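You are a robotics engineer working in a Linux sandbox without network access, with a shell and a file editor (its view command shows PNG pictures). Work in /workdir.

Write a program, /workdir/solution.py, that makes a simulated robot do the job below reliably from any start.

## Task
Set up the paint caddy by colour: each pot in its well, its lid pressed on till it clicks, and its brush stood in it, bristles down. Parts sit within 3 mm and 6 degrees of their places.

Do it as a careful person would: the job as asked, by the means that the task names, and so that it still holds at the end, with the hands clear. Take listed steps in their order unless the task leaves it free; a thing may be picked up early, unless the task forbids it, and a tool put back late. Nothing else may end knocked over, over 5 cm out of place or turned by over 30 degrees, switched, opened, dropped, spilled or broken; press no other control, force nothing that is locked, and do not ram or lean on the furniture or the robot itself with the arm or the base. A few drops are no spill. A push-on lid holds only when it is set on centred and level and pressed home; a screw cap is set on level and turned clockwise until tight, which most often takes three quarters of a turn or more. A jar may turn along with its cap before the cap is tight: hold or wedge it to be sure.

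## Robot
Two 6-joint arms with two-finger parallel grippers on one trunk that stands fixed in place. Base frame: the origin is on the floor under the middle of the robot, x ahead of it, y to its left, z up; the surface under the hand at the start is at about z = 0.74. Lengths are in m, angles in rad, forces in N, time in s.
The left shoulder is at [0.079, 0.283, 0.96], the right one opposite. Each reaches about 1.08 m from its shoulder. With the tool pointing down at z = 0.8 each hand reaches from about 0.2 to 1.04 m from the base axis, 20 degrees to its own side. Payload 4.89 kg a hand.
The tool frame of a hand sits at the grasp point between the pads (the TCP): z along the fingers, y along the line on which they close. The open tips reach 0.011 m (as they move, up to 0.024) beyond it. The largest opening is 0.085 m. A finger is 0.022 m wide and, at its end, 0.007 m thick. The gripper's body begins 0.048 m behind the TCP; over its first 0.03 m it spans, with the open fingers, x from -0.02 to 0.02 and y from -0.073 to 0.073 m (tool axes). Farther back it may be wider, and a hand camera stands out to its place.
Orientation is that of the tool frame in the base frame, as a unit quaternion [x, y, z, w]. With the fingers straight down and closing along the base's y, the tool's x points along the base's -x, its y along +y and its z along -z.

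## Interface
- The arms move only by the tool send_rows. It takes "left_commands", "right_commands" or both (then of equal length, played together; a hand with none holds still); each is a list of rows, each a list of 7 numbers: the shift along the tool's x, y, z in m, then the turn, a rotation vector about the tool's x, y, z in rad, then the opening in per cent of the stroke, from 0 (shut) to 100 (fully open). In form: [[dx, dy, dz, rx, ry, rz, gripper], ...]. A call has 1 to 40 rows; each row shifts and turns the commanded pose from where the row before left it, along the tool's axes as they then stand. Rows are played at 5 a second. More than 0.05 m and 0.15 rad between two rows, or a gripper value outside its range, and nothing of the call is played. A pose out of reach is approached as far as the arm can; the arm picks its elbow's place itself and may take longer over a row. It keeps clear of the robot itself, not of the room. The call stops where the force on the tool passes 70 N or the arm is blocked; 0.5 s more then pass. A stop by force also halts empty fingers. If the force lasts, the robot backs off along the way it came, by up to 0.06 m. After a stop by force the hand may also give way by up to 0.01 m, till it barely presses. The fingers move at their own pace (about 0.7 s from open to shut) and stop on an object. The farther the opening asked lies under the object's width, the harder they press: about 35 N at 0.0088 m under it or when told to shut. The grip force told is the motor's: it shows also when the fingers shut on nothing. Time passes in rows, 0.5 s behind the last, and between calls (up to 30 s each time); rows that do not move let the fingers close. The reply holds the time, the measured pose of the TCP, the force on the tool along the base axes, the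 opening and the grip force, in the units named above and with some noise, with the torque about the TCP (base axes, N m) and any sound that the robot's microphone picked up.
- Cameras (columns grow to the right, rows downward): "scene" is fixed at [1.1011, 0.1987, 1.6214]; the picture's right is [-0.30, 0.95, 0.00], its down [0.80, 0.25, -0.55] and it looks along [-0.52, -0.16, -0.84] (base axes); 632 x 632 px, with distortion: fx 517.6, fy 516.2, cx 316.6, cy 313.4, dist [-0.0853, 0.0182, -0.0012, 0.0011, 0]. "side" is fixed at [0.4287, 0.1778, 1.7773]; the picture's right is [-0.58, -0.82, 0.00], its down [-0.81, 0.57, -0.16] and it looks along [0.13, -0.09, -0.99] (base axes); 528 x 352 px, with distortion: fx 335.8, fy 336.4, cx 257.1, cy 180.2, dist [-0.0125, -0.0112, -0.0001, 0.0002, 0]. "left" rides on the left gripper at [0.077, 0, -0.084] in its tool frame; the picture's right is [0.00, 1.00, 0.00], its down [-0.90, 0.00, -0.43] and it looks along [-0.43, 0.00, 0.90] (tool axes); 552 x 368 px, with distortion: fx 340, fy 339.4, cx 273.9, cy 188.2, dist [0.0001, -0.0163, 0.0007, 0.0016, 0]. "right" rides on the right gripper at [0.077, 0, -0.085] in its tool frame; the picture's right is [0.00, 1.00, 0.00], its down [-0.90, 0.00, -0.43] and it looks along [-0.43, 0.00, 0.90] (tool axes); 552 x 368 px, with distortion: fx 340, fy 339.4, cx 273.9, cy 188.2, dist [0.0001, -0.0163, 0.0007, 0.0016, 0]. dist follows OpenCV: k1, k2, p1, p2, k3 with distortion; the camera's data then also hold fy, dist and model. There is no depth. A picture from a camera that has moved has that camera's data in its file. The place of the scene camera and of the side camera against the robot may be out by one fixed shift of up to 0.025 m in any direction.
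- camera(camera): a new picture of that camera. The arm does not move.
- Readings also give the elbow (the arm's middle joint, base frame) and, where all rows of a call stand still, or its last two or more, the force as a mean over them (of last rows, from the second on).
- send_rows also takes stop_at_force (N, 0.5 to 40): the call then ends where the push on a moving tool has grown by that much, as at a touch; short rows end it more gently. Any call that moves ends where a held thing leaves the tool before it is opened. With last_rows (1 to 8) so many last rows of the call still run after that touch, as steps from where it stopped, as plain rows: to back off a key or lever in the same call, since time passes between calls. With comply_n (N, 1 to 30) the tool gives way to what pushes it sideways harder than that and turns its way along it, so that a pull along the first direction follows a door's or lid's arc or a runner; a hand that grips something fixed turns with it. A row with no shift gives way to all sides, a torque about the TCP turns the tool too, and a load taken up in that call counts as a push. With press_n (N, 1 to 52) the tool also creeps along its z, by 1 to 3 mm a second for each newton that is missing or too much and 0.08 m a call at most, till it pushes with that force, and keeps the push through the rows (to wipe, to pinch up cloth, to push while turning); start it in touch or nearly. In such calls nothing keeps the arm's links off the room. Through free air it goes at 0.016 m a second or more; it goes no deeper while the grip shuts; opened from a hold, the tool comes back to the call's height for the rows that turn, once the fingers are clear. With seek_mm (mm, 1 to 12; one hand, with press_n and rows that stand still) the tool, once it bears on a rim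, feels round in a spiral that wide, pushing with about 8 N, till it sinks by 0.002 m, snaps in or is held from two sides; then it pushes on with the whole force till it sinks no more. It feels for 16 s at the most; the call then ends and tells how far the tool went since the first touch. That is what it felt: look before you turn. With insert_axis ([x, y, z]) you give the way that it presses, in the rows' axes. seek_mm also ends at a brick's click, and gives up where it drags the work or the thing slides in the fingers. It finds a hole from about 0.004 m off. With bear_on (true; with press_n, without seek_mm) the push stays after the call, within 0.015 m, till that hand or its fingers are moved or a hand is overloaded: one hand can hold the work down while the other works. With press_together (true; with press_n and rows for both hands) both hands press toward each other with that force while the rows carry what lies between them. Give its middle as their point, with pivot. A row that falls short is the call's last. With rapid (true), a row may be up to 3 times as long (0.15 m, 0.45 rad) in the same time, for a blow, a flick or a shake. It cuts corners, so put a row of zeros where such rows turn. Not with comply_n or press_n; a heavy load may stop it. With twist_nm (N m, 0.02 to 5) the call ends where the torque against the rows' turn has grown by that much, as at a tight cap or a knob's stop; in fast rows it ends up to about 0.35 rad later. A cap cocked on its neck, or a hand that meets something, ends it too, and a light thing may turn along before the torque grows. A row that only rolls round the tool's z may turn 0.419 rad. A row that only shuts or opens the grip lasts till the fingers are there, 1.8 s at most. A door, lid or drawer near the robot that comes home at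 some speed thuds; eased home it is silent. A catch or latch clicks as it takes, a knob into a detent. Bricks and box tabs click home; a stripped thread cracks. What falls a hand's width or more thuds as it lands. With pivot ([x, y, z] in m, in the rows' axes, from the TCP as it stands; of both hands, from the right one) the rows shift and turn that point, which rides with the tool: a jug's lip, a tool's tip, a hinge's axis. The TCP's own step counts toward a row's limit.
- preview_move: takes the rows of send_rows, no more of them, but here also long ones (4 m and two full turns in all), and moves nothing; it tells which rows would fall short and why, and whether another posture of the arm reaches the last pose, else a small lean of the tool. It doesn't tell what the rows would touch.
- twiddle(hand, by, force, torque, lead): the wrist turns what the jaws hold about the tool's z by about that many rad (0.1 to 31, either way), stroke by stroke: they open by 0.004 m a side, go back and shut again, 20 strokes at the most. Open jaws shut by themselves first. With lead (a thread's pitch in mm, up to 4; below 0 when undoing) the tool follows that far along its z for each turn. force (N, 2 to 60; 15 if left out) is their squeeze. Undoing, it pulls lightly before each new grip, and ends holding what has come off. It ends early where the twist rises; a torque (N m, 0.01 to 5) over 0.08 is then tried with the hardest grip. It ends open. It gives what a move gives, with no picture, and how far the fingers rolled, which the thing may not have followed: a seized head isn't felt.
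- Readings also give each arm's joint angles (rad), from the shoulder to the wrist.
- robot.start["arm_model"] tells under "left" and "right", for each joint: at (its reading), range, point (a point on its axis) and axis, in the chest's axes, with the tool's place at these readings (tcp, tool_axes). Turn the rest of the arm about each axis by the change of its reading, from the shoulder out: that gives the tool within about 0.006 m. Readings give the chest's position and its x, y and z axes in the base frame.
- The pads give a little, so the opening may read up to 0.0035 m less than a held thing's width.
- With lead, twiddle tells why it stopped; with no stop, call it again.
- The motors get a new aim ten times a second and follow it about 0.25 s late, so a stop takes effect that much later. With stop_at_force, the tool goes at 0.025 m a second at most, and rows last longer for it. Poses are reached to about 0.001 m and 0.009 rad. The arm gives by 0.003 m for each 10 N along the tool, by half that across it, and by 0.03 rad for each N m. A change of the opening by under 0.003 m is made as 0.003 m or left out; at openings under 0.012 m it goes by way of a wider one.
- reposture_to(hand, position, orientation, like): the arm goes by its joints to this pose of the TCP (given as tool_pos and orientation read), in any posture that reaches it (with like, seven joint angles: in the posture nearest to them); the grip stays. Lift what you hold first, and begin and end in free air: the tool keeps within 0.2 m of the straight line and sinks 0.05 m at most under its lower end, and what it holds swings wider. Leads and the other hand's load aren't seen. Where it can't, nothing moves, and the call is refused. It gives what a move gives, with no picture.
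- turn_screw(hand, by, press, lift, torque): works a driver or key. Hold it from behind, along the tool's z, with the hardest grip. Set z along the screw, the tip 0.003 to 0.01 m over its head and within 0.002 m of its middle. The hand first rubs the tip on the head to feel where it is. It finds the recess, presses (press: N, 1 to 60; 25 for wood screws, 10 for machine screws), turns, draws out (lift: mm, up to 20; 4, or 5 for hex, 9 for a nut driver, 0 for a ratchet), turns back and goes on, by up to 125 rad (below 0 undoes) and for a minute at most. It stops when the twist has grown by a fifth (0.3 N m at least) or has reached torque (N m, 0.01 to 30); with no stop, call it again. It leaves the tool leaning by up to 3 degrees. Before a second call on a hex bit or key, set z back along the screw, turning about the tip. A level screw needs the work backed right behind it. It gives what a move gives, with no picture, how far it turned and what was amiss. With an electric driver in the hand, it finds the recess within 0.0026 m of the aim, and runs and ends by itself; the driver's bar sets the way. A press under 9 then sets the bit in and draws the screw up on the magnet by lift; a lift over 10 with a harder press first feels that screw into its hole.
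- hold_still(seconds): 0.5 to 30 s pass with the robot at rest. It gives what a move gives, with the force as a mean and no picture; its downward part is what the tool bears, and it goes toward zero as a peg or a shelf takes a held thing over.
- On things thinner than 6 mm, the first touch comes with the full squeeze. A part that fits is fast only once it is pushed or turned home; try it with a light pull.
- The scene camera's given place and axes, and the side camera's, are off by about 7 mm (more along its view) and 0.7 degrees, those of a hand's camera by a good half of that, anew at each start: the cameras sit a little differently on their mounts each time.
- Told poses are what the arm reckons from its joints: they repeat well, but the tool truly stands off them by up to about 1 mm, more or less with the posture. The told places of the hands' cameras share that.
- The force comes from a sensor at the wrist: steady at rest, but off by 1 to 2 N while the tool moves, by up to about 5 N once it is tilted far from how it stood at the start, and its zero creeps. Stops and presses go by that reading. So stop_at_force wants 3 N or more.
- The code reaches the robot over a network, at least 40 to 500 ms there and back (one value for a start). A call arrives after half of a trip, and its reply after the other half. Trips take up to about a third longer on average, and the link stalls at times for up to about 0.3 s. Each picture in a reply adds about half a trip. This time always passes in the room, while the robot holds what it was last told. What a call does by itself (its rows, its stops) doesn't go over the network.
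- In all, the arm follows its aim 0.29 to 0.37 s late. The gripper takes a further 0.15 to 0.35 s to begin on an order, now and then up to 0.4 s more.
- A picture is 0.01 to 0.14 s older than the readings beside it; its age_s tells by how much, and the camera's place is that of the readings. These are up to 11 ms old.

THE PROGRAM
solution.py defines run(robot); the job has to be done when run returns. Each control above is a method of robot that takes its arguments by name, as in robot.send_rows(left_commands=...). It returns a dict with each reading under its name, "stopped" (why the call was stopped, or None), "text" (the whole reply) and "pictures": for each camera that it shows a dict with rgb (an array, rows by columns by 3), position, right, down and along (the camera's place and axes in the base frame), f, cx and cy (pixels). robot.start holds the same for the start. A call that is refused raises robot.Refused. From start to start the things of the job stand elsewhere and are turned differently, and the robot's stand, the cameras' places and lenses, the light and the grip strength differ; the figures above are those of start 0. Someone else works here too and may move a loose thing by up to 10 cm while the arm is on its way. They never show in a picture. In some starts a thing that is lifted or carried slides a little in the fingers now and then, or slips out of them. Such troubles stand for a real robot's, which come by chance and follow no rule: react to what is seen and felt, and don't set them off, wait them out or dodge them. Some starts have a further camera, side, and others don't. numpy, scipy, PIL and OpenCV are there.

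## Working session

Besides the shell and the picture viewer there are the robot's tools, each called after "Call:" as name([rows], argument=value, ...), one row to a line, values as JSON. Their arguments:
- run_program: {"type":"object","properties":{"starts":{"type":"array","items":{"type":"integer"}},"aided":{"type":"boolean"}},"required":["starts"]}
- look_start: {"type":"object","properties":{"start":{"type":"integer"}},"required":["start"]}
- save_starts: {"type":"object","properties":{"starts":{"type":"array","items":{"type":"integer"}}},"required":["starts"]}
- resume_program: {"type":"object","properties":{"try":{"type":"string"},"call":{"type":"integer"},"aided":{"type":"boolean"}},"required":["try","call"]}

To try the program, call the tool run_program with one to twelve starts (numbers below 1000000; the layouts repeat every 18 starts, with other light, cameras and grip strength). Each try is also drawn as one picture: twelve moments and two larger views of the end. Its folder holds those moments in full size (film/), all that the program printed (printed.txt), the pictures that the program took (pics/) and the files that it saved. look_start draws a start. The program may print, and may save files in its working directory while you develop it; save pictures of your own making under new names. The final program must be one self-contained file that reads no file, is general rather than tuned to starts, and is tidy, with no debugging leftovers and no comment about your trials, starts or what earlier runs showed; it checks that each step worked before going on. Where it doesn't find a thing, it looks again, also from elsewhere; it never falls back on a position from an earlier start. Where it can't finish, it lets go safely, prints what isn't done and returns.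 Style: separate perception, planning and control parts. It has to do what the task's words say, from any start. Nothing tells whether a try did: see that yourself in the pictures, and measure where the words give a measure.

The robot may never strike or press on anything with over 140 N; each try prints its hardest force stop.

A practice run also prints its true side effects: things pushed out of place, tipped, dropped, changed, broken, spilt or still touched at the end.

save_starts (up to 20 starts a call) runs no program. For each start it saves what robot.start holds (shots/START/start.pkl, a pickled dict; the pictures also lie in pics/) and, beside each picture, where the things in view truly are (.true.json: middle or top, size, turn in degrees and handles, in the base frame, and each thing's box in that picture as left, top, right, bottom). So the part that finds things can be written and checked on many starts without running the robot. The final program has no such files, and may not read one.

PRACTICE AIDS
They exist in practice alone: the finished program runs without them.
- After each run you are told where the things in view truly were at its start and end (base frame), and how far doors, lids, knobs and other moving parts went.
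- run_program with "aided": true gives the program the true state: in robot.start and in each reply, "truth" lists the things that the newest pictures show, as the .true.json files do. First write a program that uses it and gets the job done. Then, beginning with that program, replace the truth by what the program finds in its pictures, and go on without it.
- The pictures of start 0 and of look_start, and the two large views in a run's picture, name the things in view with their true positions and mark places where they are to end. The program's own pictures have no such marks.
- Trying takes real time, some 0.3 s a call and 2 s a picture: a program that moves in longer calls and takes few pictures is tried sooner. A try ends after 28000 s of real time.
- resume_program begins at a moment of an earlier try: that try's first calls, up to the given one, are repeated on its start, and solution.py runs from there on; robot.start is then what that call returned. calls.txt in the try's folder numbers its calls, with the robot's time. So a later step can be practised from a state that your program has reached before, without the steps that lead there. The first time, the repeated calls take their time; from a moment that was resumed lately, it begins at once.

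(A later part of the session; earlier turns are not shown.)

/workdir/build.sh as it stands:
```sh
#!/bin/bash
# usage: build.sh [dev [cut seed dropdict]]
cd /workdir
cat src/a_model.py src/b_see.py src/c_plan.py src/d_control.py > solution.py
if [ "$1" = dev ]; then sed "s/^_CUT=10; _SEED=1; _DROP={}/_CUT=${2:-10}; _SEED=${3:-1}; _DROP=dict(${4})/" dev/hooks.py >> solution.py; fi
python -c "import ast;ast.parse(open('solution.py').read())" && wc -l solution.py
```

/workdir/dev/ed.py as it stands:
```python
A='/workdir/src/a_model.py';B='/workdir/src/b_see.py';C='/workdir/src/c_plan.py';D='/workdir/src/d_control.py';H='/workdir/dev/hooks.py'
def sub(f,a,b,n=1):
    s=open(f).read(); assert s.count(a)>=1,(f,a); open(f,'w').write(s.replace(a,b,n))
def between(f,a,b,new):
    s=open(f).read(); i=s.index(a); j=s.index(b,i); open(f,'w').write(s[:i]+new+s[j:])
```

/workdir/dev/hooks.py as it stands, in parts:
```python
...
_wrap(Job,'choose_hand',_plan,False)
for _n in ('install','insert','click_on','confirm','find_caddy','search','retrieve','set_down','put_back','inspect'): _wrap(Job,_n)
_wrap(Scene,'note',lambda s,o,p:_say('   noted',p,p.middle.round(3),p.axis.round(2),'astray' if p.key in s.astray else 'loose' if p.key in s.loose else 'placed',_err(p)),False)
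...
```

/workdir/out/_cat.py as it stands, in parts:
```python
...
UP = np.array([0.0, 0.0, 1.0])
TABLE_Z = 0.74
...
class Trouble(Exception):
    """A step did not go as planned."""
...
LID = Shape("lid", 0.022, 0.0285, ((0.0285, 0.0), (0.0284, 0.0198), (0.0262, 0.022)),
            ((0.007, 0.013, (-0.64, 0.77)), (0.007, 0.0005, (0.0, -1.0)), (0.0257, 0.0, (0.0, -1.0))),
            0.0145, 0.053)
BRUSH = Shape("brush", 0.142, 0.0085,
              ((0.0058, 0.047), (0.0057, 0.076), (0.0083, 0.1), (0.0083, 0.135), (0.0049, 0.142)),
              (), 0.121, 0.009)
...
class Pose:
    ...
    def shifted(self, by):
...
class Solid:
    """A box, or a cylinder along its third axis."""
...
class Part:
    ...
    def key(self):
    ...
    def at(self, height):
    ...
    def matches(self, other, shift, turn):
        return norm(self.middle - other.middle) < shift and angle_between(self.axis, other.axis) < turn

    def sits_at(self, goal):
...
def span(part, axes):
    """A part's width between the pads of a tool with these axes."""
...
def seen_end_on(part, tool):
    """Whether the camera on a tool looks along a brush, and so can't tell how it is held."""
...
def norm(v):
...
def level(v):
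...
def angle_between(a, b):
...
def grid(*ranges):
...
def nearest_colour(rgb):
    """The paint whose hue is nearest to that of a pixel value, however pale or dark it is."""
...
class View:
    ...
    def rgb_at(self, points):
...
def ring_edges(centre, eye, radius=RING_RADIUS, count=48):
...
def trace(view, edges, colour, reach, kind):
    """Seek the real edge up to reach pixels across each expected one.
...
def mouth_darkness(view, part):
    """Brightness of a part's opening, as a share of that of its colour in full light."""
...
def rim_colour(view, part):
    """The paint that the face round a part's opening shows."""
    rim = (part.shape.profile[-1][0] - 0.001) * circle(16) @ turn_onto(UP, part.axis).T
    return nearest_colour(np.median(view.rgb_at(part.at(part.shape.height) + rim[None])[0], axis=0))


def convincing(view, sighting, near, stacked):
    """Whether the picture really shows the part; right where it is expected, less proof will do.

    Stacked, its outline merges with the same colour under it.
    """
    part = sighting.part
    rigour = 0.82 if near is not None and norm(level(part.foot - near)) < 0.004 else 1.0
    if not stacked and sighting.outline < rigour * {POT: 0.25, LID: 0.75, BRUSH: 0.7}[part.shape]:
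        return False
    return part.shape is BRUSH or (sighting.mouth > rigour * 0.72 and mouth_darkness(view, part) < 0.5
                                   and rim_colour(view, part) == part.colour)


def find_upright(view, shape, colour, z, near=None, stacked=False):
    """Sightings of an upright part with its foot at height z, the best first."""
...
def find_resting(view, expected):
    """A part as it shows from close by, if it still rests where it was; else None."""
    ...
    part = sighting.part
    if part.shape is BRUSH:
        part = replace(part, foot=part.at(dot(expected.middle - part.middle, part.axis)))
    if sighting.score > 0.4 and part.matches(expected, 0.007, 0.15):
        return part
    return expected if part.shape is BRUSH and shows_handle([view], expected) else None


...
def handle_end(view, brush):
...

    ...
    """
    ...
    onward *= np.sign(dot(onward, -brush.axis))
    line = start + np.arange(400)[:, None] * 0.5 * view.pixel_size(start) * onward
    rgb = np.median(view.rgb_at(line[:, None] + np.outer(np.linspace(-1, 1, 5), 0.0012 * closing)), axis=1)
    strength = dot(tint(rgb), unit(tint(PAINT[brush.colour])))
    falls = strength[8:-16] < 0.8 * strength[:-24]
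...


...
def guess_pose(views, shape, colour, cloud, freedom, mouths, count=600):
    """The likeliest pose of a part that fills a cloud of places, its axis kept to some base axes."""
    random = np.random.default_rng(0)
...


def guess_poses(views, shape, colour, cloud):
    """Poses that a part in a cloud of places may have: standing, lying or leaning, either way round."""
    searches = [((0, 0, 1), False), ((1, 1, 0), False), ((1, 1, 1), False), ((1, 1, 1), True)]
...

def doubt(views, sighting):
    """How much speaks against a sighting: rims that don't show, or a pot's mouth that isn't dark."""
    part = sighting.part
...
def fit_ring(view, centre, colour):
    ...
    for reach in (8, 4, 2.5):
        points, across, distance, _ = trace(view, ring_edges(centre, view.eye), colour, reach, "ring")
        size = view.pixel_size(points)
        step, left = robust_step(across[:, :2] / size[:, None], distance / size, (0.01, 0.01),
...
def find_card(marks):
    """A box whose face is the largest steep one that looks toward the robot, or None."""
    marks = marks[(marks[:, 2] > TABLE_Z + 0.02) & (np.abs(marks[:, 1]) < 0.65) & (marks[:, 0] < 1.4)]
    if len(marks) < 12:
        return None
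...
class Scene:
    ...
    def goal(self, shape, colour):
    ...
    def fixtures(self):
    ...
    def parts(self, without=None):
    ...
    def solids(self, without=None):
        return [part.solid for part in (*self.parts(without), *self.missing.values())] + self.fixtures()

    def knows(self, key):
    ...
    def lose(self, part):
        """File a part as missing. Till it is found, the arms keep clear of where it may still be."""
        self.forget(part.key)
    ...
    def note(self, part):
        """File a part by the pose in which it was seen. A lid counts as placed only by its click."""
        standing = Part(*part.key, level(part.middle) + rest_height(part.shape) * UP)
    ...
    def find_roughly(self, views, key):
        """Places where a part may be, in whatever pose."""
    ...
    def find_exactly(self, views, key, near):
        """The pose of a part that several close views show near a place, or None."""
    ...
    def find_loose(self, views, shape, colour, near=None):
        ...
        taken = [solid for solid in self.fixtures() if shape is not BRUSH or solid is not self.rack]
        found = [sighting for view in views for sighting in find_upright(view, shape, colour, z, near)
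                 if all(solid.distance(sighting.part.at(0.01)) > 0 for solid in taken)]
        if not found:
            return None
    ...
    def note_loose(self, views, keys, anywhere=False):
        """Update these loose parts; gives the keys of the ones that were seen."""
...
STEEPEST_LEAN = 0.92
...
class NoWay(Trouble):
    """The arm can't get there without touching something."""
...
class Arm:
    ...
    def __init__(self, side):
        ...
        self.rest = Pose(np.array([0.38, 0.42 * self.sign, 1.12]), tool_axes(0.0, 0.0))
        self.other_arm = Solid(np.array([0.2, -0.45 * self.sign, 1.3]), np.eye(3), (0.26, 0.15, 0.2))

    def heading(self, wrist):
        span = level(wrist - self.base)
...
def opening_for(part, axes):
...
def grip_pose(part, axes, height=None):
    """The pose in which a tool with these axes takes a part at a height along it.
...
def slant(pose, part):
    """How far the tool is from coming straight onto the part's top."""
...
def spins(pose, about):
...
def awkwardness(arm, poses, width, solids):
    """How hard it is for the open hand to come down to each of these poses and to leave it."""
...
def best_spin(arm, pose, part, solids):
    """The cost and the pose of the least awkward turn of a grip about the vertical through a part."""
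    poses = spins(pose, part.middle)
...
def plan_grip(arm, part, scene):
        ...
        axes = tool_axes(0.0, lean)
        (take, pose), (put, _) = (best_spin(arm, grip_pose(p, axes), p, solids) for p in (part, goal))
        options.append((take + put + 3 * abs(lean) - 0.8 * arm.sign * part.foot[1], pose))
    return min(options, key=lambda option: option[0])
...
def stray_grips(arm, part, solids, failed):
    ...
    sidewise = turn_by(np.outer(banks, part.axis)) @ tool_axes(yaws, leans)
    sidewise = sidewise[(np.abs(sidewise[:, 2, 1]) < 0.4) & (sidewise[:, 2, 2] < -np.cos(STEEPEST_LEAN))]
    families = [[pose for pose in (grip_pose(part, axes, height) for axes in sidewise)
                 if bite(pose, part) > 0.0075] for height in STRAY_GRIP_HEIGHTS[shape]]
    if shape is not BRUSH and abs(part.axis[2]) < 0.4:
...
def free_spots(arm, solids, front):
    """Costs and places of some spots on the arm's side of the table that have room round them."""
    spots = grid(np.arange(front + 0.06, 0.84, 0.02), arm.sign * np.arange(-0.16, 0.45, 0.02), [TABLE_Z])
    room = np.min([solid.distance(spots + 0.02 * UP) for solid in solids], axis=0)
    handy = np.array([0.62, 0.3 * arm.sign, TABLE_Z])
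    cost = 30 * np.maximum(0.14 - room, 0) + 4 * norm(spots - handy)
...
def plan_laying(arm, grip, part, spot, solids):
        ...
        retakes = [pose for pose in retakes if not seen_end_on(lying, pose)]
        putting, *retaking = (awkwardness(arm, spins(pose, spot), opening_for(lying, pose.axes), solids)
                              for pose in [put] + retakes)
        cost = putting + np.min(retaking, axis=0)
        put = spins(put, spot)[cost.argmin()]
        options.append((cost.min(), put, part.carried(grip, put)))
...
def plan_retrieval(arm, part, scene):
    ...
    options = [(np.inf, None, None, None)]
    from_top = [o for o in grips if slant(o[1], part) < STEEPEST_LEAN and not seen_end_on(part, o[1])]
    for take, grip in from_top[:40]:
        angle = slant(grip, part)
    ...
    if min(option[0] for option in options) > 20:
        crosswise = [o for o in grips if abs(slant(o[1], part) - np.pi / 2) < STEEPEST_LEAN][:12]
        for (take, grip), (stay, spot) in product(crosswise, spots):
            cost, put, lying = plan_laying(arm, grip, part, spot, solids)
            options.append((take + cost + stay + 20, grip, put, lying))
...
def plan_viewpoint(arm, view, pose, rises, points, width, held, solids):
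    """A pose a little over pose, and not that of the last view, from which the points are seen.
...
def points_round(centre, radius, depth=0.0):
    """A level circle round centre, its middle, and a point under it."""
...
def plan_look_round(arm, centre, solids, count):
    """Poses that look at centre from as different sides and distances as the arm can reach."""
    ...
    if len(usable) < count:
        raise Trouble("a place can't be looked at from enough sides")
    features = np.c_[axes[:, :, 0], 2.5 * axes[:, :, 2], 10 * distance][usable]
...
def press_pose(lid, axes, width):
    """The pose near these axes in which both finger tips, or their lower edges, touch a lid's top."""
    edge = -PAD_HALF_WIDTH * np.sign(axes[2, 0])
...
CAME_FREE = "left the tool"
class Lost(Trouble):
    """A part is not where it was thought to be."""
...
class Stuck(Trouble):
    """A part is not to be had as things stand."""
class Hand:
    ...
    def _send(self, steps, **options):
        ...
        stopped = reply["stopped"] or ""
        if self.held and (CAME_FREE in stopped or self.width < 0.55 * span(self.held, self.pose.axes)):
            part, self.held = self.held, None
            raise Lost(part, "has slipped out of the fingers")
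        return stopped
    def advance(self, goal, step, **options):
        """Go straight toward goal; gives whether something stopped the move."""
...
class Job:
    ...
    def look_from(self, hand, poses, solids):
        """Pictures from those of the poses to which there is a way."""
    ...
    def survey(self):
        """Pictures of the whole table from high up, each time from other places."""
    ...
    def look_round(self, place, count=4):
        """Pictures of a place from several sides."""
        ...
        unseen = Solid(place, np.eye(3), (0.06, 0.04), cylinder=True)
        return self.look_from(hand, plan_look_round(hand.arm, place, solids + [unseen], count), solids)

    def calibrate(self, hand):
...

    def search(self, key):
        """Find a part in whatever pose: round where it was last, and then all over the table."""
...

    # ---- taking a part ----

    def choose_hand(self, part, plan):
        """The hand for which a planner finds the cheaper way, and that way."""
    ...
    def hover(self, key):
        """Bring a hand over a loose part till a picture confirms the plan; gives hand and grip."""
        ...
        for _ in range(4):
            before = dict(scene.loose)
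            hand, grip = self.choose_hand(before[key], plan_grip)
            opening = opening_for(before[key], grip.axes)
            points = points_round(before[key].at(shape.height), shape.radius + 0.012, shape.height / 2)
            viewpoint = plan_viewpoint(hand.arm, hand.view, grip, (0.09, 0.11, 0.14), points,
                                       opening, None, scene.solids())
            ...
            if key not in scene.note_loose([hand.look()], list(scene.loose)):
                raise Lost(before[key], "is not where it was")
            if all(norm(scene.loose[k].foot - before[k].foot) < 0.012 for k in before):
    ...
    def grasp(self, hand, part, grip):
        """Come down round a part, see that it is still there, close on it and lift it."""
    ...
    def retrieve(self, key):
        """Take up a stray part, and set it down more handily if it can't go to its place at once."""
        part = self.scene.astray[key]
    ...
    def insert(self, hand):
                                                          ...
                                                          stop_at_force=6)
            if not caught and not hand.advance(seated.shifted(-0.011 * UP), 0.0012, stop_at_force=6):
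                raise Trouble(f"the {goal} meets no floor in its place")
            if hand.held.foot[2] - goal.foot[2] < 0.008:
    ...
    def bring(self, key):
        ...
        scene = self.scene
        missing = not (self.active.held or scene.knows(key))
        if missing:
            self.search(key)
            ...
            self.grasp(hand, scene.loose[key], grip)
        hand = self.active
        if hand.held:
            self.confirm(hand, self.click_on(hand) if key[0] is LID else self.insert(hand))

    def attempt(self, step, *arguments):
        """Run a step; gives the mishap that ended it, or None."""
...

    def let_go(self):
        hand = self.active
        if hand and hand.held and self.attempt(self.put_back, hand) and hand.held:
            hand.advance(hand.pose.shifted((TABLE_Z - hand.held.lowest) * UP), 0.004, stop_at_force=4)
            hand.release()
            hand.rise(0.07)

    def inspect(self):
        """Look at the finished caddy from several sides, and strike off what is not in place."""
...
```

```bash
cd /workdir; rm -rf src_v3c; cp -r src src_v3c; cd dev; cat > e4.py <<'EOF'
from ed import *
between(D,"    def search(self, key):","    # ---- taking a part ----",'''    def search_at(self, key, place):
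        """Look for a part round a place, and round where the pictures then hint at it."""
        scene = self.scene
        with suppress(NoWay):
            for _ in range(3):
                place = level(place) + min(place[2], TABLE_Z + 0.04) * UP
                views = self.look_round(place)
                scene.note_loose(views, list(scene.loose))
                part = scene.find_exactly(views, key, place)
                if part:
                    scene.note(part)
                    return True
                hints = scene.find_roughly(views, key)
                if not hints or norm(level(hints[0] - place)) < 0.04:
                    break
                place = hints[0]
        return False

    def search(self, key):
        """Find a part in whatever pose: round where it was last, and then all over the table."""
        scene = self.scene
        if key in scene.missing and self.search_at(key, scene.missing[key].middle):
            return
        views = self.survey()
        scene.note_loose(views, list(scene.loose), anywhere=True)
        places = scene.find_roughly(views, key) + [scene.goal(*key).middle]
        if not any(self.search_at(key, place) for place in places):
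            raise Stuck(f"the {key[1]} {key[0].name} was not found")

''')
sub(C,'''raise Trouble("a place can't be looked at from enough sides")''','''raise NoWay("a place can't be looked at from enough sides")''')

# long lines
sub(A,'''            ((0.007, 0.013, (-0.64, 0.77)), (0.007, 0.0005, (0.0, -1.0)), (0.0257, 0.0, (0.0, -1.0))),
            0.0145, 0.053)''','''            ((0.007, 0.013, (-0.64, 0.77)), (0.007, 0.0005, (0.0, -1.0)),
             (0.0257, 0.0, (0.0, -1.0))), 0.0145, 0.053)''')
sub(A,'''        return norm(self.middle - other.middle) < shift and angle_between(self.axis, other.axis) < turn
''','''        return (norm(self.middle - other.middle) < shift
                and angle_between(self.axis, other.axis) < turn)
''')
sub(B,'''    return nearest_colour(np.median(view.rgb_at(part.at(part.shape.height) + rim[None])[0], axis=0))''','''    return nearest_colour(np.median(view.rgb_at(part.at(part.shape.height) + rim[None])[0], axis=0))''')
sub(B,'''    return part.shape is BRUSH or (sighting.mouth > rigour * 0.72 and mouth_darkness(view, part) < 0.5
                                   and rim_colour(view, part) == part.colour)
''','''    if part.shape is BRUSH:
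        return True
    return (sighting.mouth > rigour * 0.72 and mouth_darkness(view, part) < 0.5
            and rim_colour(view, part) == part.colour)
''')
sub(B,'''    rgb = np.median(view.rgb_at(line[:, None] + np.outer(np.linspace(-1, 1, 5), 0.0012 * closing)), axis=1)
''','''    band = line[:, None] + np.outer(np.linspace(-0.0012, 0.0012, 5), closing)
    rgb = np.median(view.rgb_at(band), axis=1)
''')
sub(B,'''"""The likeliest pose of a part that fills a cloud of places, its axis kept to some base axes."""''','''"""The likeliest pose of a part that fills a cloud; freedom masks the way its axis may point."""''')
sub(B,'''"""Poses that a part in a cloud of places may have: standing, lying or leaning, either way round."""''','''"""Poses that a part in a cloud may have: standing, lying or leaning, either way round."""''')
sub(B,'''"""How much speaks against a sighting: rims that don't show, or a pot's mouth that isn't dark."""''','''"""How much speaks against a sighting: rims that don't show, a pot's mouth that isn't dark."""''')
sub(B,'''        points, across, distance, _ = trace(view, ring_edges(centre, view.eye), colour, reach, "ring")
''','''        edges = ring_edges(centre, view.eye)
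        points, across, distance, _ = trace(view, edges, colour, reach, "ring")
''')
sub(B,'''    marks = marks[(marks[:, 2] > TABLE_Z + 0.02) & (np.abs(marks[:, 1]) < 0.65) & (marks[:, 0] < 1.4)]
''','''    x, y, z = marks.T
    marks = marks[(x < 1.4) & (np.abs(y) < 0.65) & (z > TABLE_Z + 0.02)]
''')
sub(B,'''        return [part.solid for part in (*self.parts(without), *self.missing.values())] + self.fixtures()
''','''        parts = [*self.parts(without), *self.missing.values()]
        return [part.solid for part in parts] + self.fixtures()
''')
sub(B,'''"""File a part as missing. Till it is found, the arms keep clear of where it may still be."""''','''"""File a part as missing. Till it is found, the arms keep clear of where it may be."""''')
sub(B,'''"""File a part by the pose in which it was seen. A lid counts as placed only by its click."""''','''"""File a part by the pose in which it was seen. A lid is placed only if it has clicked."""''')
sub(B,'''        found = [sighting for view in views for sighting in find_upright(view, shape, colour, z, near)
''','''        found = [sighting for view in views
                 for sighting in find_upright(view, shape, colour, z, near)
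''')
sub(C,'''        self.other_arm = Solid(np.array([0.2, -0.45 * self.sign, 1.3]), np.eye(3), (0.26, 0.15, 0.2))
''','''        self.other_arm = Solid(np.array([0.2, -0.45 * self.sign, 1.3]), np.eye(3),
                               (0.26, 0.15, 0.2))
''')
sub(C,'''"""The cost and the pose of the least awkward turn of a grip about the vertical through a part."""''','''"""Cost and pose of the least awkward turn of a grip about the vertical through a part."""''')
sub(C,'''        (take, pose), (put, _) = (best_spin(arm, grip_pose(p, axes), p, solids) for p in (part, goal))
''','''        take, pose = best_spin(arm, grip_pose(part, axes), part, solids)
        put, _ = best_spin(arm, grip_pose(goal, axes), goal, solids)
''')
sub(C,'''    sidewise = sidewise[(np.abs(sidewise[:, 2, 1]) < 0.4) & (sidewise[:, 2, 2] < -np.cos(STEEPEST_LEAN))]
''','''    sidewise = sidewise[(np.abs(sidewise[:, 2, 1]) < 0.4)
                        & (sidewise[:, 2, 2] < -np.cos(STEEPEST_LEAN))]
''')
sub(C,'''    spots = grid(np.arange(front + 0.06, 0.84, 0.02), arm.sign * np.arange(-0.16, 0.45, 0.02), [TABLE_Z])
''','''    spots = grid(np.arange(front + 0.06, 0.84, 0.02), arm.sign * np.arange(-0.16, 0.45, 0.02),
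                 [TABLE_Z])
''')
sub(C,'''        putting, *retaking = (awkwardness(arm, spins(pose, spot), opening_for(lying, pose.axes), solids)
                              for pose in [put] + retakes)
''','''        putting, *retaking = (
            awkwardness(arm, spins(pose, spot), opening_for(lying, pose.axes), solids)
            for pose in [put] + retakes)
''')
sub(C,'''    from_top = [o for o in grips if slant(o[1], part) < STEEPEST_LEAN and not seen_end_on(part, o[1])]
''','''    from_top = [(take, grip) for take, grip in grips
                if slant(grip, part) < STEEPEST_LEAN and not seen_end_on(part, grip)]
''')
sub(C,'''        crosswise = [o for o in grips if abs(slant(o[1], part) - np.pi / 2) < STEEPEST_LEAN][:12]
        for (take, grip), (stay, spot) in product(crosswise, spots):
''','''        crosswise = [(take, grip) for take, grip in grips
                     if abs(slant(grip, part) - np.pi / 2) < STEEPEST_LEAN]
        for (take, grip), (stay, spot) in product(crosswise[:12], spots):
''')
sub(C,'''"""The pose near these axes in which both finger tips, or their lower edges, touch a lid's top."""''','''"""The pose near these axes in which both finger tips, or their edges, touch a lid's top."""''')
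sub(D,'''        if self.held and (CAME_FREE in stopped or self.width < 0.55 * span(self.held, self.pose.axes)):
''','''        if self.held and (CAME_FREE in stopped
                          or self.width < 0.55 * span(self.held, self.pose.axes)):
''')
sub(D,'''        return self.look_from(hand, plan_look_round(hand.arm, place, solids + [unseen], count), solids)
''','''        poses = plan_look_round(hand.arm, place, solids + [unseen], count)
        return self.look_from(hand, poses, solids)
''')
between(D,"            before = dict(scene.loose)\n","            viewpoint = plan_viewpoint(hand.arm, hand.view, grip",'''            before, part = dict(scene.loose), scene.loose[key]
            hand, grip = self.choose_hand(part, plan_grip)
            opening = opening_for(part, grip.axes)
            points = points_round(part.at(shape.height), shape.radius + 0.012, shape.height / 2)
''')
sub(D,'raise Lost(before[key], "is not where it was")','raise Lost(part, "is not where it was")')
sub(D,'''"""Take up a stray part, and set it down more handily if it can't go to its place at once."""''','''"""Take up a stray part; set it down more handily if it can't go to its place at once."""''')
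sub(D,'''            if not caught and not hand.advance(seated.shifted(-0.011 * UP), 0.0012, stop_at_force=6):
''','''            if not (caught or hand.advance(seated.shifted(-0.011 * UP), 0.0012, stop_at_force=6)):
''')
between(D,"        missing = not (self.active.held or scene.knows(key))\n","        hand = self.active\n        if hand.held:\n            self.confirm",'''        sought = not (self.active.held or scene.knows(key))
        if sought:
            self.search(key)
        if key in scene.astray:
            self.retrieve(key)
        elif key in scene.loose:
            if sought:
                hand, grip = self.choose_hand(scene.loose[key], plan_grip)
            else:
                hand, grip = self.hover(key)
            self.grasp(hand, scene.loose[key], grip)
''')
sub(D,'''    def let_go(self):
        hand = self.active
        if hand and hand.held and self.attempt(self.put_back, hand) and hand.held:
            hand.advance(hand.pose.shifted((TABLE_Z - hand.held.lowest) * UP), 0.004, stop_at_force=4)
''','''    def let_go(self):
        """Put back what is still held, or failing that lower it onto whatever is under it."""
        hand = self.active
        if hand and hand.held and self.attempt(self.put_back, hand) and hand.held:
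            height = hand.held.lowest - TABLE_Z
            hand.advance(hand.pose.shifted(-height * UP), 0.004, stop_at_force=4)
            self.scene.lose(hand.held)
''')
sub(H,"'search','retrieve'","'search','search_at','retrieve'")
EOF
python3 e4.py; cd ..; ./build.sh; awk 'length>100{print FILENAME": "FNR": "length}' src/*.py
```

```text
2119 solution.py
```

```bash
cd /workdir; ./build.sh dev 14 3 "pot=.15,lid=.15,brush=.3,upto=.6"
```

```text
2241 solution.py
```

Call:
run_program(starts=[74,75,76,77,78,79,80,81], aided=true)

```text
start 74: the program ran to its end; ended at 1567 s after 879 calls; force stops 0; side effects: none; picture: runs/023_start74/film.png
truly, at the start (base frame, m): paint caddy middle [0.761, 0.019, 0.753], turned -6.0 degrees; red paint pot middle [0.619, 0.188, 0.767], turned -62.0 degrees; red chubby brush middle [0.942, -0.352, 0.817], turned -87.0 degrees; yellow paint pot middle [0.86, 0.357, 0.767], turned -11.0 degrees; yellow chubby brush middle [0.935, -0.22, 0.817], turned -87.0 degrees; blue paint pot middle [0.679, -0.246, 0.767], turned 171.0 degrees; blue chubby brush middle [0.94, -0.308, 0.817], turned -87.0 degrees; orange paint pot middle [0.831, 0.238, 0.767], turned -86.0 degrees; orange chubby brush middle [0.944, -0.396, 0.817], turned -87.0 degrees; green paint pot middle [0.761, 0.277, 0.767], turned 97.0 degrees; green chubby brush middle [0.937, -0.264, 0.817], turned -87.0 degrees; red funnel lid middle [0.777, -0.261, 0.751], turned 86.0 degrees; yellow funnel lid middle [0.837, -0.183, 0.751], turned 177.0 degrees; blue funnel lid middle [0.92, 0.26, 0.751], turned 94.0 degrees; orange funnel lid middle [0.65, -0.38, 0.751], turned 132.0 degrees; green funnel lid middle [0.62, 0.288, 0.751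], turned -22.0 degrees
truly, at the end (base frame, m): paint caddy middle [0.762, 0.019, 0.753], turned -6.0 degrees; red paint pot middle [0.678, 0.066, 0.773], turned -78.0 degrees; red chubby brush middle [0.678, 0.065, 0.821], turned -57.0 degrees; yellow paint pot middle [0.767, 0.056, 0.773], turned -34.0 degrees; yellow chubby brush middle [0.767, 0.056, 0.821], turned -73.0 degrees; blue paint pot middle [0.853, 0.045, 0.773], turned 3.0 degrees; blue chubby brush middle [0.852, 0.045, 0.821], turned -35.0 degrees; orange paint pot middle [0.715, -0.013, 0.773], turned -107.0 degrees; orange chubby brush middle [0.714, -0.014, 0.821], turned 163.0 degrees; green paint pot middle [0.801, -0.024, 0.773], turned 82.0 degrees; green chubby brush middle [0.8, -0.024, 0.821], turned 124.0 degrees; red funnel lid middle [0.678, 0.066, 0.804], turned 139.0 degrees; yellow funnel lid middle [0.767, 0.056, 0.804], turned 169.0 degrees; blue funnel lid middle [0.853, 0.045, 0.804], turned 87.0 degrees; orange funnel lid middle [0.715, -0.013, 0.804], turned 163.0 degrees; green funnel lid middle [0.801, -0.024, 0.804], turned -29.0 degrees
Setback: the blue pot has slipped (practice drop).
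Setback: the green brush has slipped (practice drop).
Setback: the right hand has met something on its way.
Setback: the orange brush has slipped (practice drop).
Setback: the place of the orange brush can't be made out.
Setback: the orange brush can't be brought to its place as it is held.
Setback: the place of the orange brush can't be made out.
Setback: the place of the orange brush can't be made out.
Setback: the orange brush can't be brought to its place as it is held.
Setback: the blue brush does not stand right in its place.
Setback: the green brush does not stand right in its place.
The caddy is set up.
calls 879 robot time 1566.6 cpu 102

start 75: the program ran to its end; ended at 1772 s after 916 calls; force stops 0; side effects: none; picture: runs/023_start75/film.png
truly, at the start (base frame, m): paint caddy middle [0.667, -0.066, 0.753], turned -170.0 degrees; red paint pot middle [0.533, 0.086, 0.767], turned -142.0 degrees; red chubby brush middle [0.897, -0.353, 0.817], turned -71.0 degrees; yellow paint pot middle [0.757, 0.292, 0.767], turned -39.0 degrees; yellow chubby brush middle [0.854, -0.228, 0.817], turned -71.0 degrees; blue paint pot middle [0.51, -0.24, 0.767], turned -74.0 degrees; blue chubby brush middle [0.882, -0.312, 0.817], turned -71.0 degrees; orange paint pot middle [0.63, 0.159, 0.767], turned 21.0 degrees; orange chubby brush middle [0.911, -0.395, 0.817], turned -71.0 degrees; green paint pot middle [0.735, 0.199, 0.767], turned -173.0 degrees; green chubby brush middle [0.868, -0.27, 0.817], turned -71.0 degrees; red funnel lid middle [0.696, -0.427, 0.751], turned 52.0 degrees; yellow funnel lid middle [0.755, -0.274, 0.751], turned 136.0 degrees; blue funnel lid middle [0.748, 0.096, 0.751], turned -175.0 degrees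; orange funnel lid middle [0.606, -0.36, 0.751], turned -13.0 degrees; green funnel lid middle [0.543, 0.194, 0.751], turned 146.0 degrees
truly, at the end (base frame, m): paint caddy middle [0.667, -0.066, 0.753], turned -170.0 degrees; red paint pot middle [0.76, -0.088, 0.773], turned -148.0 degrees; red chubby brush middle [0.761, -0.088, 0.821], turned 19.0 degrees; yellow paint pot middle [0.674, -0.103, 0.773], turned -112.0 degrees; yellow chubby brush middle [0.674, -0.103, 0.821], turned 12.0 degrees; blue paint pot middle [0.586, -0.118, 0.773], turned -127.0 degrees; blue chubby brush middle [0.585, -0.118, 0.821], turned 153.0 degrees; orange paint pot middle [0.705, -0.021, 0.773], turned 13.0 degrees; orange chubby brush middle [0.705, -0.021, 0.821], turned -41.0 degrees; green paint pot middle [0.618, -0.036, 0.773], turned 158.0 degrees; green chubby brush middle [0.619, -0.035, 0.821], turned 11.0 degrees; red funnel lid middle [0.76, -0.088, 0.804], turned 90.0 degrees; yellow funnel lid middle [0.674, -0.103, 0.804], turned 151.0 degrees; blue funnel lid middle [0.586, -0.118, 0.804], turned -137.0 degrees; orange funnel lid middle [0.705, -0.021, 0.804], turned 169.0 degrees; green funnel lid middle [0.618, -0.036, 0.804], turned 123.0 degrees
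Setback: the red pot has slipped (practice drop).
Setback: the yellow pot has slipped (practice drop).
Setback: the blue pot has slipped (practice drop).
Setback: the green pot is no longer between the fingers.
Setback: the green pot has slipped (practice drop).
Setback: the orange lid has slipped (practice drop).
Setback: the blue lid has slipped (practice drop).
Setback: the green brush has slipped (practice drop).
Setback: the blue brush has slipped (practice drop).
The caddy is set up.
calls 916 robot time 1772.0 cpu 108

start 76: the program ran to its end; ended at 1582 s after 812 calls; force stops 0; side effects: none; picture: runs/023_start76/film.png
truly, at the start (base frame, m): paint caddy middle [0.582, 0.133, 0.753], turned -78.0 degrees; red paint pot middle [0.522, 0.386, 0.767], turned -173.0 degrees; red chubby brush middle [0.752, -0.265, 0.817], turned -84.0 degrees; yellow paint pot middle [0.77, 0.465, 0.767], turned 96.0 degrees; yellow chubby brush middle [0.737, -0.134, 0.817], turned -84.0 degrees; blue paint pot middle [0.517, -0.082, 0.767], turned 108.0 degrees; blue chubby brush middle [0.747, -0.222, 0.817], turned -84.0 degrees; orange paint pot middle [0.6, 0.329, 0.767], turned 160.0 degrees; orange chubby brush middle [0.757, -0.309, 0.817], turned -84.0 degrees; green paint pot middle [0.613, 0.422, 0.767], turned -113.0 degrees; green chubby brush middle [0.742, -0.178, 0.817], turned -84.0 degrees; red funnel lid middle [0.625, -0.198, 0.751], turned -127.0 degrees; yellow funnel lid middle [0.633, -0.075, 0.751], turned -93.0 degrees; blue funnel lid middle [0.799, 0.261, 0.751], turned 106.0 degrees; orange funnel lid middle [0.475, -0.224, 0.751], turned 120.0 degrees; green funnel lid middle [0.442, 0.375, 0.751], turned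 -86.0 degrees
truly, at the end (base frame, m): paint caddy middle [0.582, 0.133, 0.753], turned -78.0 degrees; red paint pot middle [0.6, 0.227, 0.773], turned 168.0 degrees; red chubby brush middle [0.6, 0.226, 0.821], turned 44.0 degrees; yellow paint pot middle [0.619, 0.142, 0.773], turned 66.0 degrees; yellow chubby brush middle [0.618, 0.141, 0.821], turned -144.0 degrees; blue paint pot middle [0.637, 0.056, 0.773], turned 128.0 degrees; blue chubby brush middle [0.638, 0.056, 0.821], turned -25.0 degrees; orange paint pot middle [0.536, 0.168, 0.773], turned -148.0 degrees; orange chubby brush middle [0.537, 0.168, 0.821], turned -39.0 degrees; green paint pot middle [0.555, 0.082, 0.773], turned -172.0 degrees; green chubby brush middle [0.554, 0.082, 0.821], turned -61.0 degrees; red funnel lid middle [0.6, 0.227, 0.804], turned -139.0 degrees; yellow funnel lid middle [0.619, 0.142, 0.804], turned -92.0 degrees; blue funnel lid middle [0.637, 0.056, 0.805], turned 78.0 degrees; orange funnel lid middle [0.536, 0.168, 0.804], turned 150.0 degrees; green funnel lid middle [0.555, 0.082, 0.804], turned -115.0 degrees
Setback: the red pot has slipped (practice drop).
Setback: the blue lid is no longer between the fingers.
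Setback: the yellow lid has slipped (practice drop).
Setback: the red lid has slipped (practice drop).
Setback: the blue brush has slipped (practice drop).
Setback: the blue brush does not stand right in its place.
The caddy is set up.
calls 812 robot time 1581.8 cpu 95

start 77: the program ran to its end; ended at 1146 s after 704 calls; force stops 0; side effects: none; picture: runs/023_start77/film.png
truly, at the start (base frame, m): paint caddy middle [0.655, -0.039, 0.753], turned 83.0 degrees; red paint pot middle [0.642, 0.161, 0.767], turned -101.0 degrees; red chubby brush middle [0.875, -0.393, 0.817], turned -79.0 degrees; yellow paint pot middle [0.757, 0.309, 0.767], turned 127.0 degrees; yellow chubby brush middle [0.85, -0.263, 0.817], turned -79.0 degrees; blue paint pot middle [0.607, -0.264, 0.767], turned 106.0 degrees; blue chubby brush middle [0.867, -0.35, 0.817], turned -79.0 degrees; orange paint pot middle [0.746, 0.186, 0.767], turned -101.0 degrees; orange chubby brush middle [0.884, -0.436, 0.817], turned -79.0 degrees; green paint pot middle [0.582, 0.348, 0.767], turned -99.0 degrees; green chubby brush middle [0.859, -0.307, 0.817], turned -79.0 degrees; red funnel lid middle [0.755, -0.402, 0.751], turned 17.0 degrees; yellow funnel lid middle [0.727, -0.238, 0.751], turned -114.0 degrees; blue funnel lid middle [0.839, 0.189, 0.751], turned -48.0 degrees; orange funnel lid middle [0.581, -0.361, 0.751], turned 92.0 degrees; green funnel lid middle [0.551, 0.165, 0.751], turned 5.0 degrees
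truly, at the end (base frame, m): paint caddy middle [0.655, -0.039, 0.753], turned 83.0 degrees; red paint pot middle [0.606, -0.121, 0.773], turned -79.0 degrees; red chubby brush middle [0.605, -0.121, 0.821], turned -57.0 degrees; yellow paint pot middle [0.618, -0.033, 0.773], turned -36.0 degrees; yellow chubby brush middle [0.618, -0.034, 0.821], turned -56.0 degrees; blue paint pot middle [0.629, 0.052, 0.773], turned 129.0 degrees; blue chubby brush middle [0.629, 0.052, 0.821], turned 94.0 degrees; orange paint pot middle [0.686, -0.088, 0.773], turned -122.0 degrees; orange chubby brush middle [0.687, -0.087, 0.821], turned 4.0 degrees; green paint pot middle [0.699, -0.001, 0.773], turned -129.0 degrees; green chubby brush middle [0.698, -0.001, 0.821], turned 26.0 degrees; red funnel lid middle [0.606, -0.121, 0.804], turned 39.0 degrees; yellow funnel lid middle [0.618, -0.033, 0.804], turned -39.0 degrees; blue funnel lid middle [0.629, 0.052, 0.804], turned -63.0 degrees; orange funnel lid middle [0.686, -0.088, 0.804], turned 119.0 degrees; green funnel lid middle [0.699, -0.001, 0.804], turned -2.0 degrees
Setback: the blue pot is not where it was.
Setback: the yellow pot has slipped (practice drop).
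Setback: the orange brush has slipped (practice drop).
Setback: the orange brush has slipped out of the fingers.
Setback: the blue brush has slipped (practice drop).
The caddy is set up.
calls 704 robot time 1145.9 cpu 70

start 78: the program ran to its end; ended at 1308 s after 803 calls; force stops 0; side effects: none; picture: runs/023_start78/film.png
truly, at the start (base frame, m): paint caddy middle [0.72, 0.035, 0.753], turned -93.0 degrees; red paint pot middle [0.572, 0.228, 0.767], turned 48.0 degrees; red chubby brush middle [0.85, -0.313, 0.817], turned -118.0 degrees; yellow paint pot middle [0.799, 0.361, 0.767], turned -71.0 degrees; yellow chubby brush middle [0.912, -0.196, 0.817], turned -118.0 degrees; blue paint pot middle [0.559, -0.078, 0.767], turned 21.0 degrees; blue chubby brush middle [0.871, -0.274, 0.817], turned -118.0 degrees; orange paint pot middle [0.67, 0.265, 0.767], turned -10.0 degrees; orange chubby brush middle [0.83, -0.352, 0.817], turned -118.0 degrees; green paint pot middle [0.561, 0.321, 0.767], turned -53.0 degrees; green chubby brush middle [0.891, -0.235, 0.817], turned -118.0 degrees; red funnel lid middle [0.726, -0.273, 0.751], turned 160.0 degrees; yellow funnel lid middle [0.685, -0.181, 0.751], turned 29.0 degrees; blue funnel lid middle [0.771, 0.264, 0.751], turned 67.0 degrees; orange funnel lid middle [0.625, -0.297, 0.751], turned -118.0 degrees; green funnel lid middle [0.627, 0.465, 0.751], turned -34.0 degrees
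truly, at the end (base frame, m): paint caddy middle [0.721, 0.035, 0.753], turned -93.0 degrees; red paint pot middle [0.761, 0.121, 0.773], turned 70.0 degrees; red chubby brush middle [0.761, 0.12, 0.821], turned 88.0 degrees; yellow paint pot middle [0.758, 0.033, 0.773], turned -102.0 degrees; yellow chubby brush middle [0.758, 0.033, 0.821], turned -1.0 degrees; blue paint pot middle [0.753, -0.056, 0.773], turned 34.0 degrees; blue chubby brush middle [0.753, -0.057, 0.821], turned -163.0 degrees; orange paint pot middle [0.685, 0.081, 0.773], turned -26.0 degrees; orange chubby brush middle [0.686, 0.082, 0.821], turned -78.0 degrees; green paint pot middle [0.68, -0.006, 0.773], turned -84.0 degrees; green chubby brush middle [0.679, -0.007, 0.821], turned -171.0 degrees; red funnel lid middle [0.761, 0.121, 0.804], turned -148.0 degrees; yellow funnel lid middle [0.758, 0.033, 0.804], turned 12.0 degrees; blue funnel lid middle [0.753, -0.056, 0.804], turned 36.0 degrees; orange funnel lid middle [0.685, 0.081, 0.804], turned -88.0 degrees; green funnel lid middle [0.68, -0.006, 0.804], turned -62.0 degrees
Setback: the yellow lid has slipped (practice drop).
Setback: the green lid has slipped out of the fingers.
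Setback: the red brush has slipped (practice drop).
Setback: the yellow brush has slipped (practice drop).
Setback: the orange brush has slipped out of the fingers.
Setback: the green brush has slipped (practice drop).
The caddy is set up.
calls 803 robot time 1307.7 cpu 73

start 79: the program ran to its end; ended at 1259 s after 717 calls; force stops 0; side effects: none; picture: runs/023_start79/film.png
truly, at the start (base frame, m): paint caddy middle [0.617, 0.048, 0.753], turned -6.0 degrees; red paint pot middle [0.458, 0.235, 0.767], turned 61.0 degrees; red chubby brush middle [0.815, -0.331, 0.817], turned -85.0 degrees; yellow paint pot middle [0.718, 0.326, 0.767], turned 64.0 degrees; yellow chubby brush middle [0.805, -0.2, 0.817], turned -85.0 degrees; blue paint pot middle [0.502, -0.127, 0.767], turned -40.0 degrees; blue chubby brush middle [0.812, -0.287, 0.817], turned -85.0 degrees; orange paint pot middle [0.587, 0.202, 0.767], turned 166.0 degrees; orange chubby brush middle [0.819, -0.375, 0.817], turned -85.0 degrees; green paint pot middle [0.594, 0.301, 0.767], turned -161.0 degrees; green chubby brush middle [0.808, -0.243, 0.817], turned -85.0 degrees; red funnel lid middle [0.697, -0.249, 0.751], turned -2.0 degrees; yellow funnel lid middle [0.652, -0.113, 0.751], turned -173.0 degrees; blue funnel lid middle [0.693, 0.198, 0.751], turned -133.0 degrees; orange funnel lid middle [0.591, -0.251, 0.751], turned -153.0 degrees; green funnel lid middle [0.582, 0.397, 0.751], turned 119.0 degrees
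truly, at the end (base frame, m): paint caddy middle [0.618, 0.047, 0.753], turned -6.0 degrees; red paint pot middle [0.535, 0.095, 0.773], turned 47.0 degrees; red chubby brush middle [0.535, 0.096, 0.821], turned -34.0 degrees; yellow paint pot middle [0.621, 0.084, 0.773], turned 34.0 degrees; yellow chubby brush middle [0.621, 0.083, 0.821], turned -138.0 degrees; blue paint pot middle [0.711, 0.075, 0.773], turned -17.0 degrees; blue chubby brush middle [0.711, 0.075, 0.821], turned 27.0 degrees; orange paint pot middle [0.571, 0.015, 0.773], turned -134.0 degrees; orange chubby brush middle [0.57, 0.016, 0.821], turned 27.0 degrees; green paint pot middle [0.658, 0.005, 0.773], turned 133.0 degrees; green chubby brush middle [0.658, 0.003, 0.821], turned -152.0 degrees; red funnel lid middle [0.535, 0.095, 0.804], turned 77.0 degrees; yellow funnel lid middle [0.621, 0.084, 0.804], turned -150.0 degrees; blue funnel lid middle [0.711, 0.075, 0.804], turned -103.0 degrees; orange funnel lid middle [0.571, 0.015, 0.804], turned -130.0 degrees; green funnel lid middle [0.658, 0.005, 0.804], turned 89.0 degrees
Setback: the green pot has slipped (practice drop).
Setback: the orange pot has slipped (practice drop).
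Setback: the red lid has slipped out of the fingers.
Setback: the red lid has slipped out of the fingers.
Setback: the yellow brush has slipped (practice drop).
Setback: the yellow brush has slipped out of the fingers.
The caddy is set up.
calls 717 robot time 1258.6 cpu 77

start 80: the program ran to its end; ended at 1034 s after 656 calls; force stops 0; side effects: none; picture: runs/023_start80/film.png
truly, at the start (base frame, m): paint caddy middle [0.682, 0.143, 0.753], turned 180.0 degrees; red paint pot middle [0.472, 0.139, 0.767], turned 20.0 degrees; red chubby brush middle [0.762, -0.165, 0.817], turned -88.0 degrees; yellow paint pot middle [0.756, 0.419, 0.767], turned -40.0 degrees; yellow chubby brush middle [0.758, -0.033, 0.817], turned -88.0 degrees; blue paint pot middle [0.552, -0.092, 0.767], turned -13.0 degrees; blue chubby brush middle [0.761, -0.121, 0.817], turned -88.0 degrees; orange paint pot middle [0.558, 0.323, 0.767], turned -35.0 degrees; orange chubby brush middle [0.763, -0.209, 0.817], turned -88.0 degrees; green paint pot middle [0.642, 0.34, 0.767], turned -102.0 degrees; green chubby brush middle [0.759, -0.077, 0.817], turned -88.0 degrees; red funnel lid middle [0.674, -0.201, 0.751], turned 145.0 degrees; yellow funnel lid middle [0.658, -0.071, 0.751], turned -153.0 degrees; blue funnel lid middle [0.752, 0.329, 0.751], turned 3.0 degrees; orange funnel lid middle [0.528, -0.187, 0.751], turned -52.0 degrees; green funnel lid middle [0.504, 0.409, 0.751], turned -162.0 degrees
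truly, at the end (base frame, m): paint caddy middle [0.683, 0.145, 0.753], turned 180.0 degrees; red paint pot middle [0.771, 0.107, 0.773], turned 27.0 degrees; red chubby brush middle [0.77, 0.106, 0.821], turned -148.0 degrees; yellow paint pot middle [0.683, 0.107, 0.773], turned -95.0 degrees; yellow chubby brush middle [0.683, 0.107, 0.821], turned -148.0 degrees; blue paint pot middle [0.596, 0.108, 0.773], turned 9.0 degrees; blue chubby brush middle [0.595, 0.107, 0.821], turned -66.0 degrees; orange paint pot middle [0.728, 0.182, 0.773], turned -42.0 degrees; orange chubby brush middle [0.727, 0.181, 0.821], turned -66.0 degrees; green paint pot middle [0.64, 0.183, 0.773], turned -110.0 degrees; green chubby brush middle [0.64, 0.183, 0.821], turned -141.0 degrees; red funnel lid middle [0.771, 0.107, 0.804], turned 159.0 degrees; yellow funnel lid middle [0.683, 0.107, 0.804], turned -131.0 degrees; blue funnel lid middle [0.596, 0.108, 0.804], turned -4.0 degrees; orange funnel lid middle [0.728, 0.182, 0.804], turned -16.0 degrees; green funnel lid middle [0.64, 0.183, 0.804], turned 21.0 degrees
Setback: the green pot is no longer between the fingers.
Setback: the orange lid has slipped (practice drop).
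Setback: the green lid has slipped (practice drop).
The caddy is set up.
calls 656 robot time 1033.6 cpu 63

start 81: the program ran to its end; ended at 1094 s after 711 calls; force stops 0; side effects: none; picture: runs/023_start81/film.png
truly, at the start (base frame, m): paint caddy middle [0.696, 0.018, 0.753], turned -15.0 degrees; red paint pot middle [0.564, 0.184, 0.767], turned 89.0 degrees; red chubby brush middle [0.813, -0.318, 0.817], turned -105.0 degrees; yellow paint pot middle [0.782, 0.35, 0.767], turned 84.0 degrees; yellow chubby brush middle [0.848, -0.191, 0.817], turned -105.0 degrees; blue paint pot middle [0.52, -0.16, 0.767], turned 92.0 degrees; blue chubby brush middle [0.825, -0.276, 0.817], turned -105.0 degrees; orange paint pot middle [0.65, 0.27, 0.767], turned 154.0 degrees; orange chubby brush middle [0.802, -0.36, 0.817], turned -105.0 degrees; green paint pot middle [0.54, 0.4, 0.767], turned -115.0 degrees; green chubby brush middle [0.836, -0.233, 0.817], turned -105.0 degrees; red funnel lid middle [0.716, -0.325, 0.751], turned 15.0 degrees; yellow funnel lid middle [0.621, -0.173, 0.751], turned -57.0 degrees; blue funnel lid middle [0.8, 0.227, 0.751], turned -2.0 degrees; orange funnel lid middle [0.538, -0.29, 0.751], turned 5.0 degrees; green funnel lid middle [0.557, 0.281, 0.751], turned -180.0 degrees
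truly, at the end (base frame, m): paint caddy middle [0.696, 0.018, 0.753], turned -15.0 degrees; red paint pot middle [0.622, 0.077, 0.773], turned 97.0 degrees; red chubby brush middle [0.622, 0.076, 0.821], turned -75.0 degrees; yellow paint pot middle [0.706, 0.053, 0.773], turned 54.0 degrees; yellow chubby brush middle [0.706, 0.054, 0.821], turned -83.0 degrees; blue paint pot middle [0.792, 0.03, 0.773], turned 113.0 degrees; blue chubby brush middle [0.792, 0.03, 0.821], turned -158.0 degrees; orange paint pot middle [0.644, -0.006, 0.773], turned 131.0 degrees; orange chubby brush middle [0.643, -0.007, 0.821], turned -158.0 degrees; green paint pot middle [0.728, -0.031, 0.773], turned 125.0 degrees; green chubby brush middle [0.728, -0.03, 0.821], turned -7.0 degrees; red funnel lid middle [0.622, 0.077, 0.804], turned 54.0 degrees; yellow funnel lid middle [0.706, 0.053, 0.804], turned -35.0 degrees; blue funnel lid middle [0.792, 0.03, 0.804], turned -10.0 degrees; orange funnel lid middle [0.644, -0.006, 0.804], turned 28.0 degrees; green funnel lid middle [0.728, -0.031, 0.804], turned 165.0 degrees
Setback: the green pot has slipped (practice drop).
Setback: the green brush has slipped (practice drop).
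Setback: the green brush can't be made out in the fingers.
Setback: the green brush can't be brought to its place as it is held.
Setback: the green brush can't be made out in the fingers.
Setback: the green brush can't be made out in the fingers.
Setback: the green brush can't be brought to its place as it is held.
Setback: the green brush can't be made out in the fingers.
Setback: the green brush can't be made out in the fingers.
Setback: the green brush can't be brought to its place as it is held.
Setback: the green brush can't be made out in the fingers.
Setback: the green brush can't be made out in the fingers.
Setback: the green brush can't be brought to its place as it is held.
Setback: the green brush can't be made out in the fingers.
Setback: the green brush can't be brought to its place as it is held.
The caddy is set up.
calls 711 robot time 1094.5 cpu 66
```

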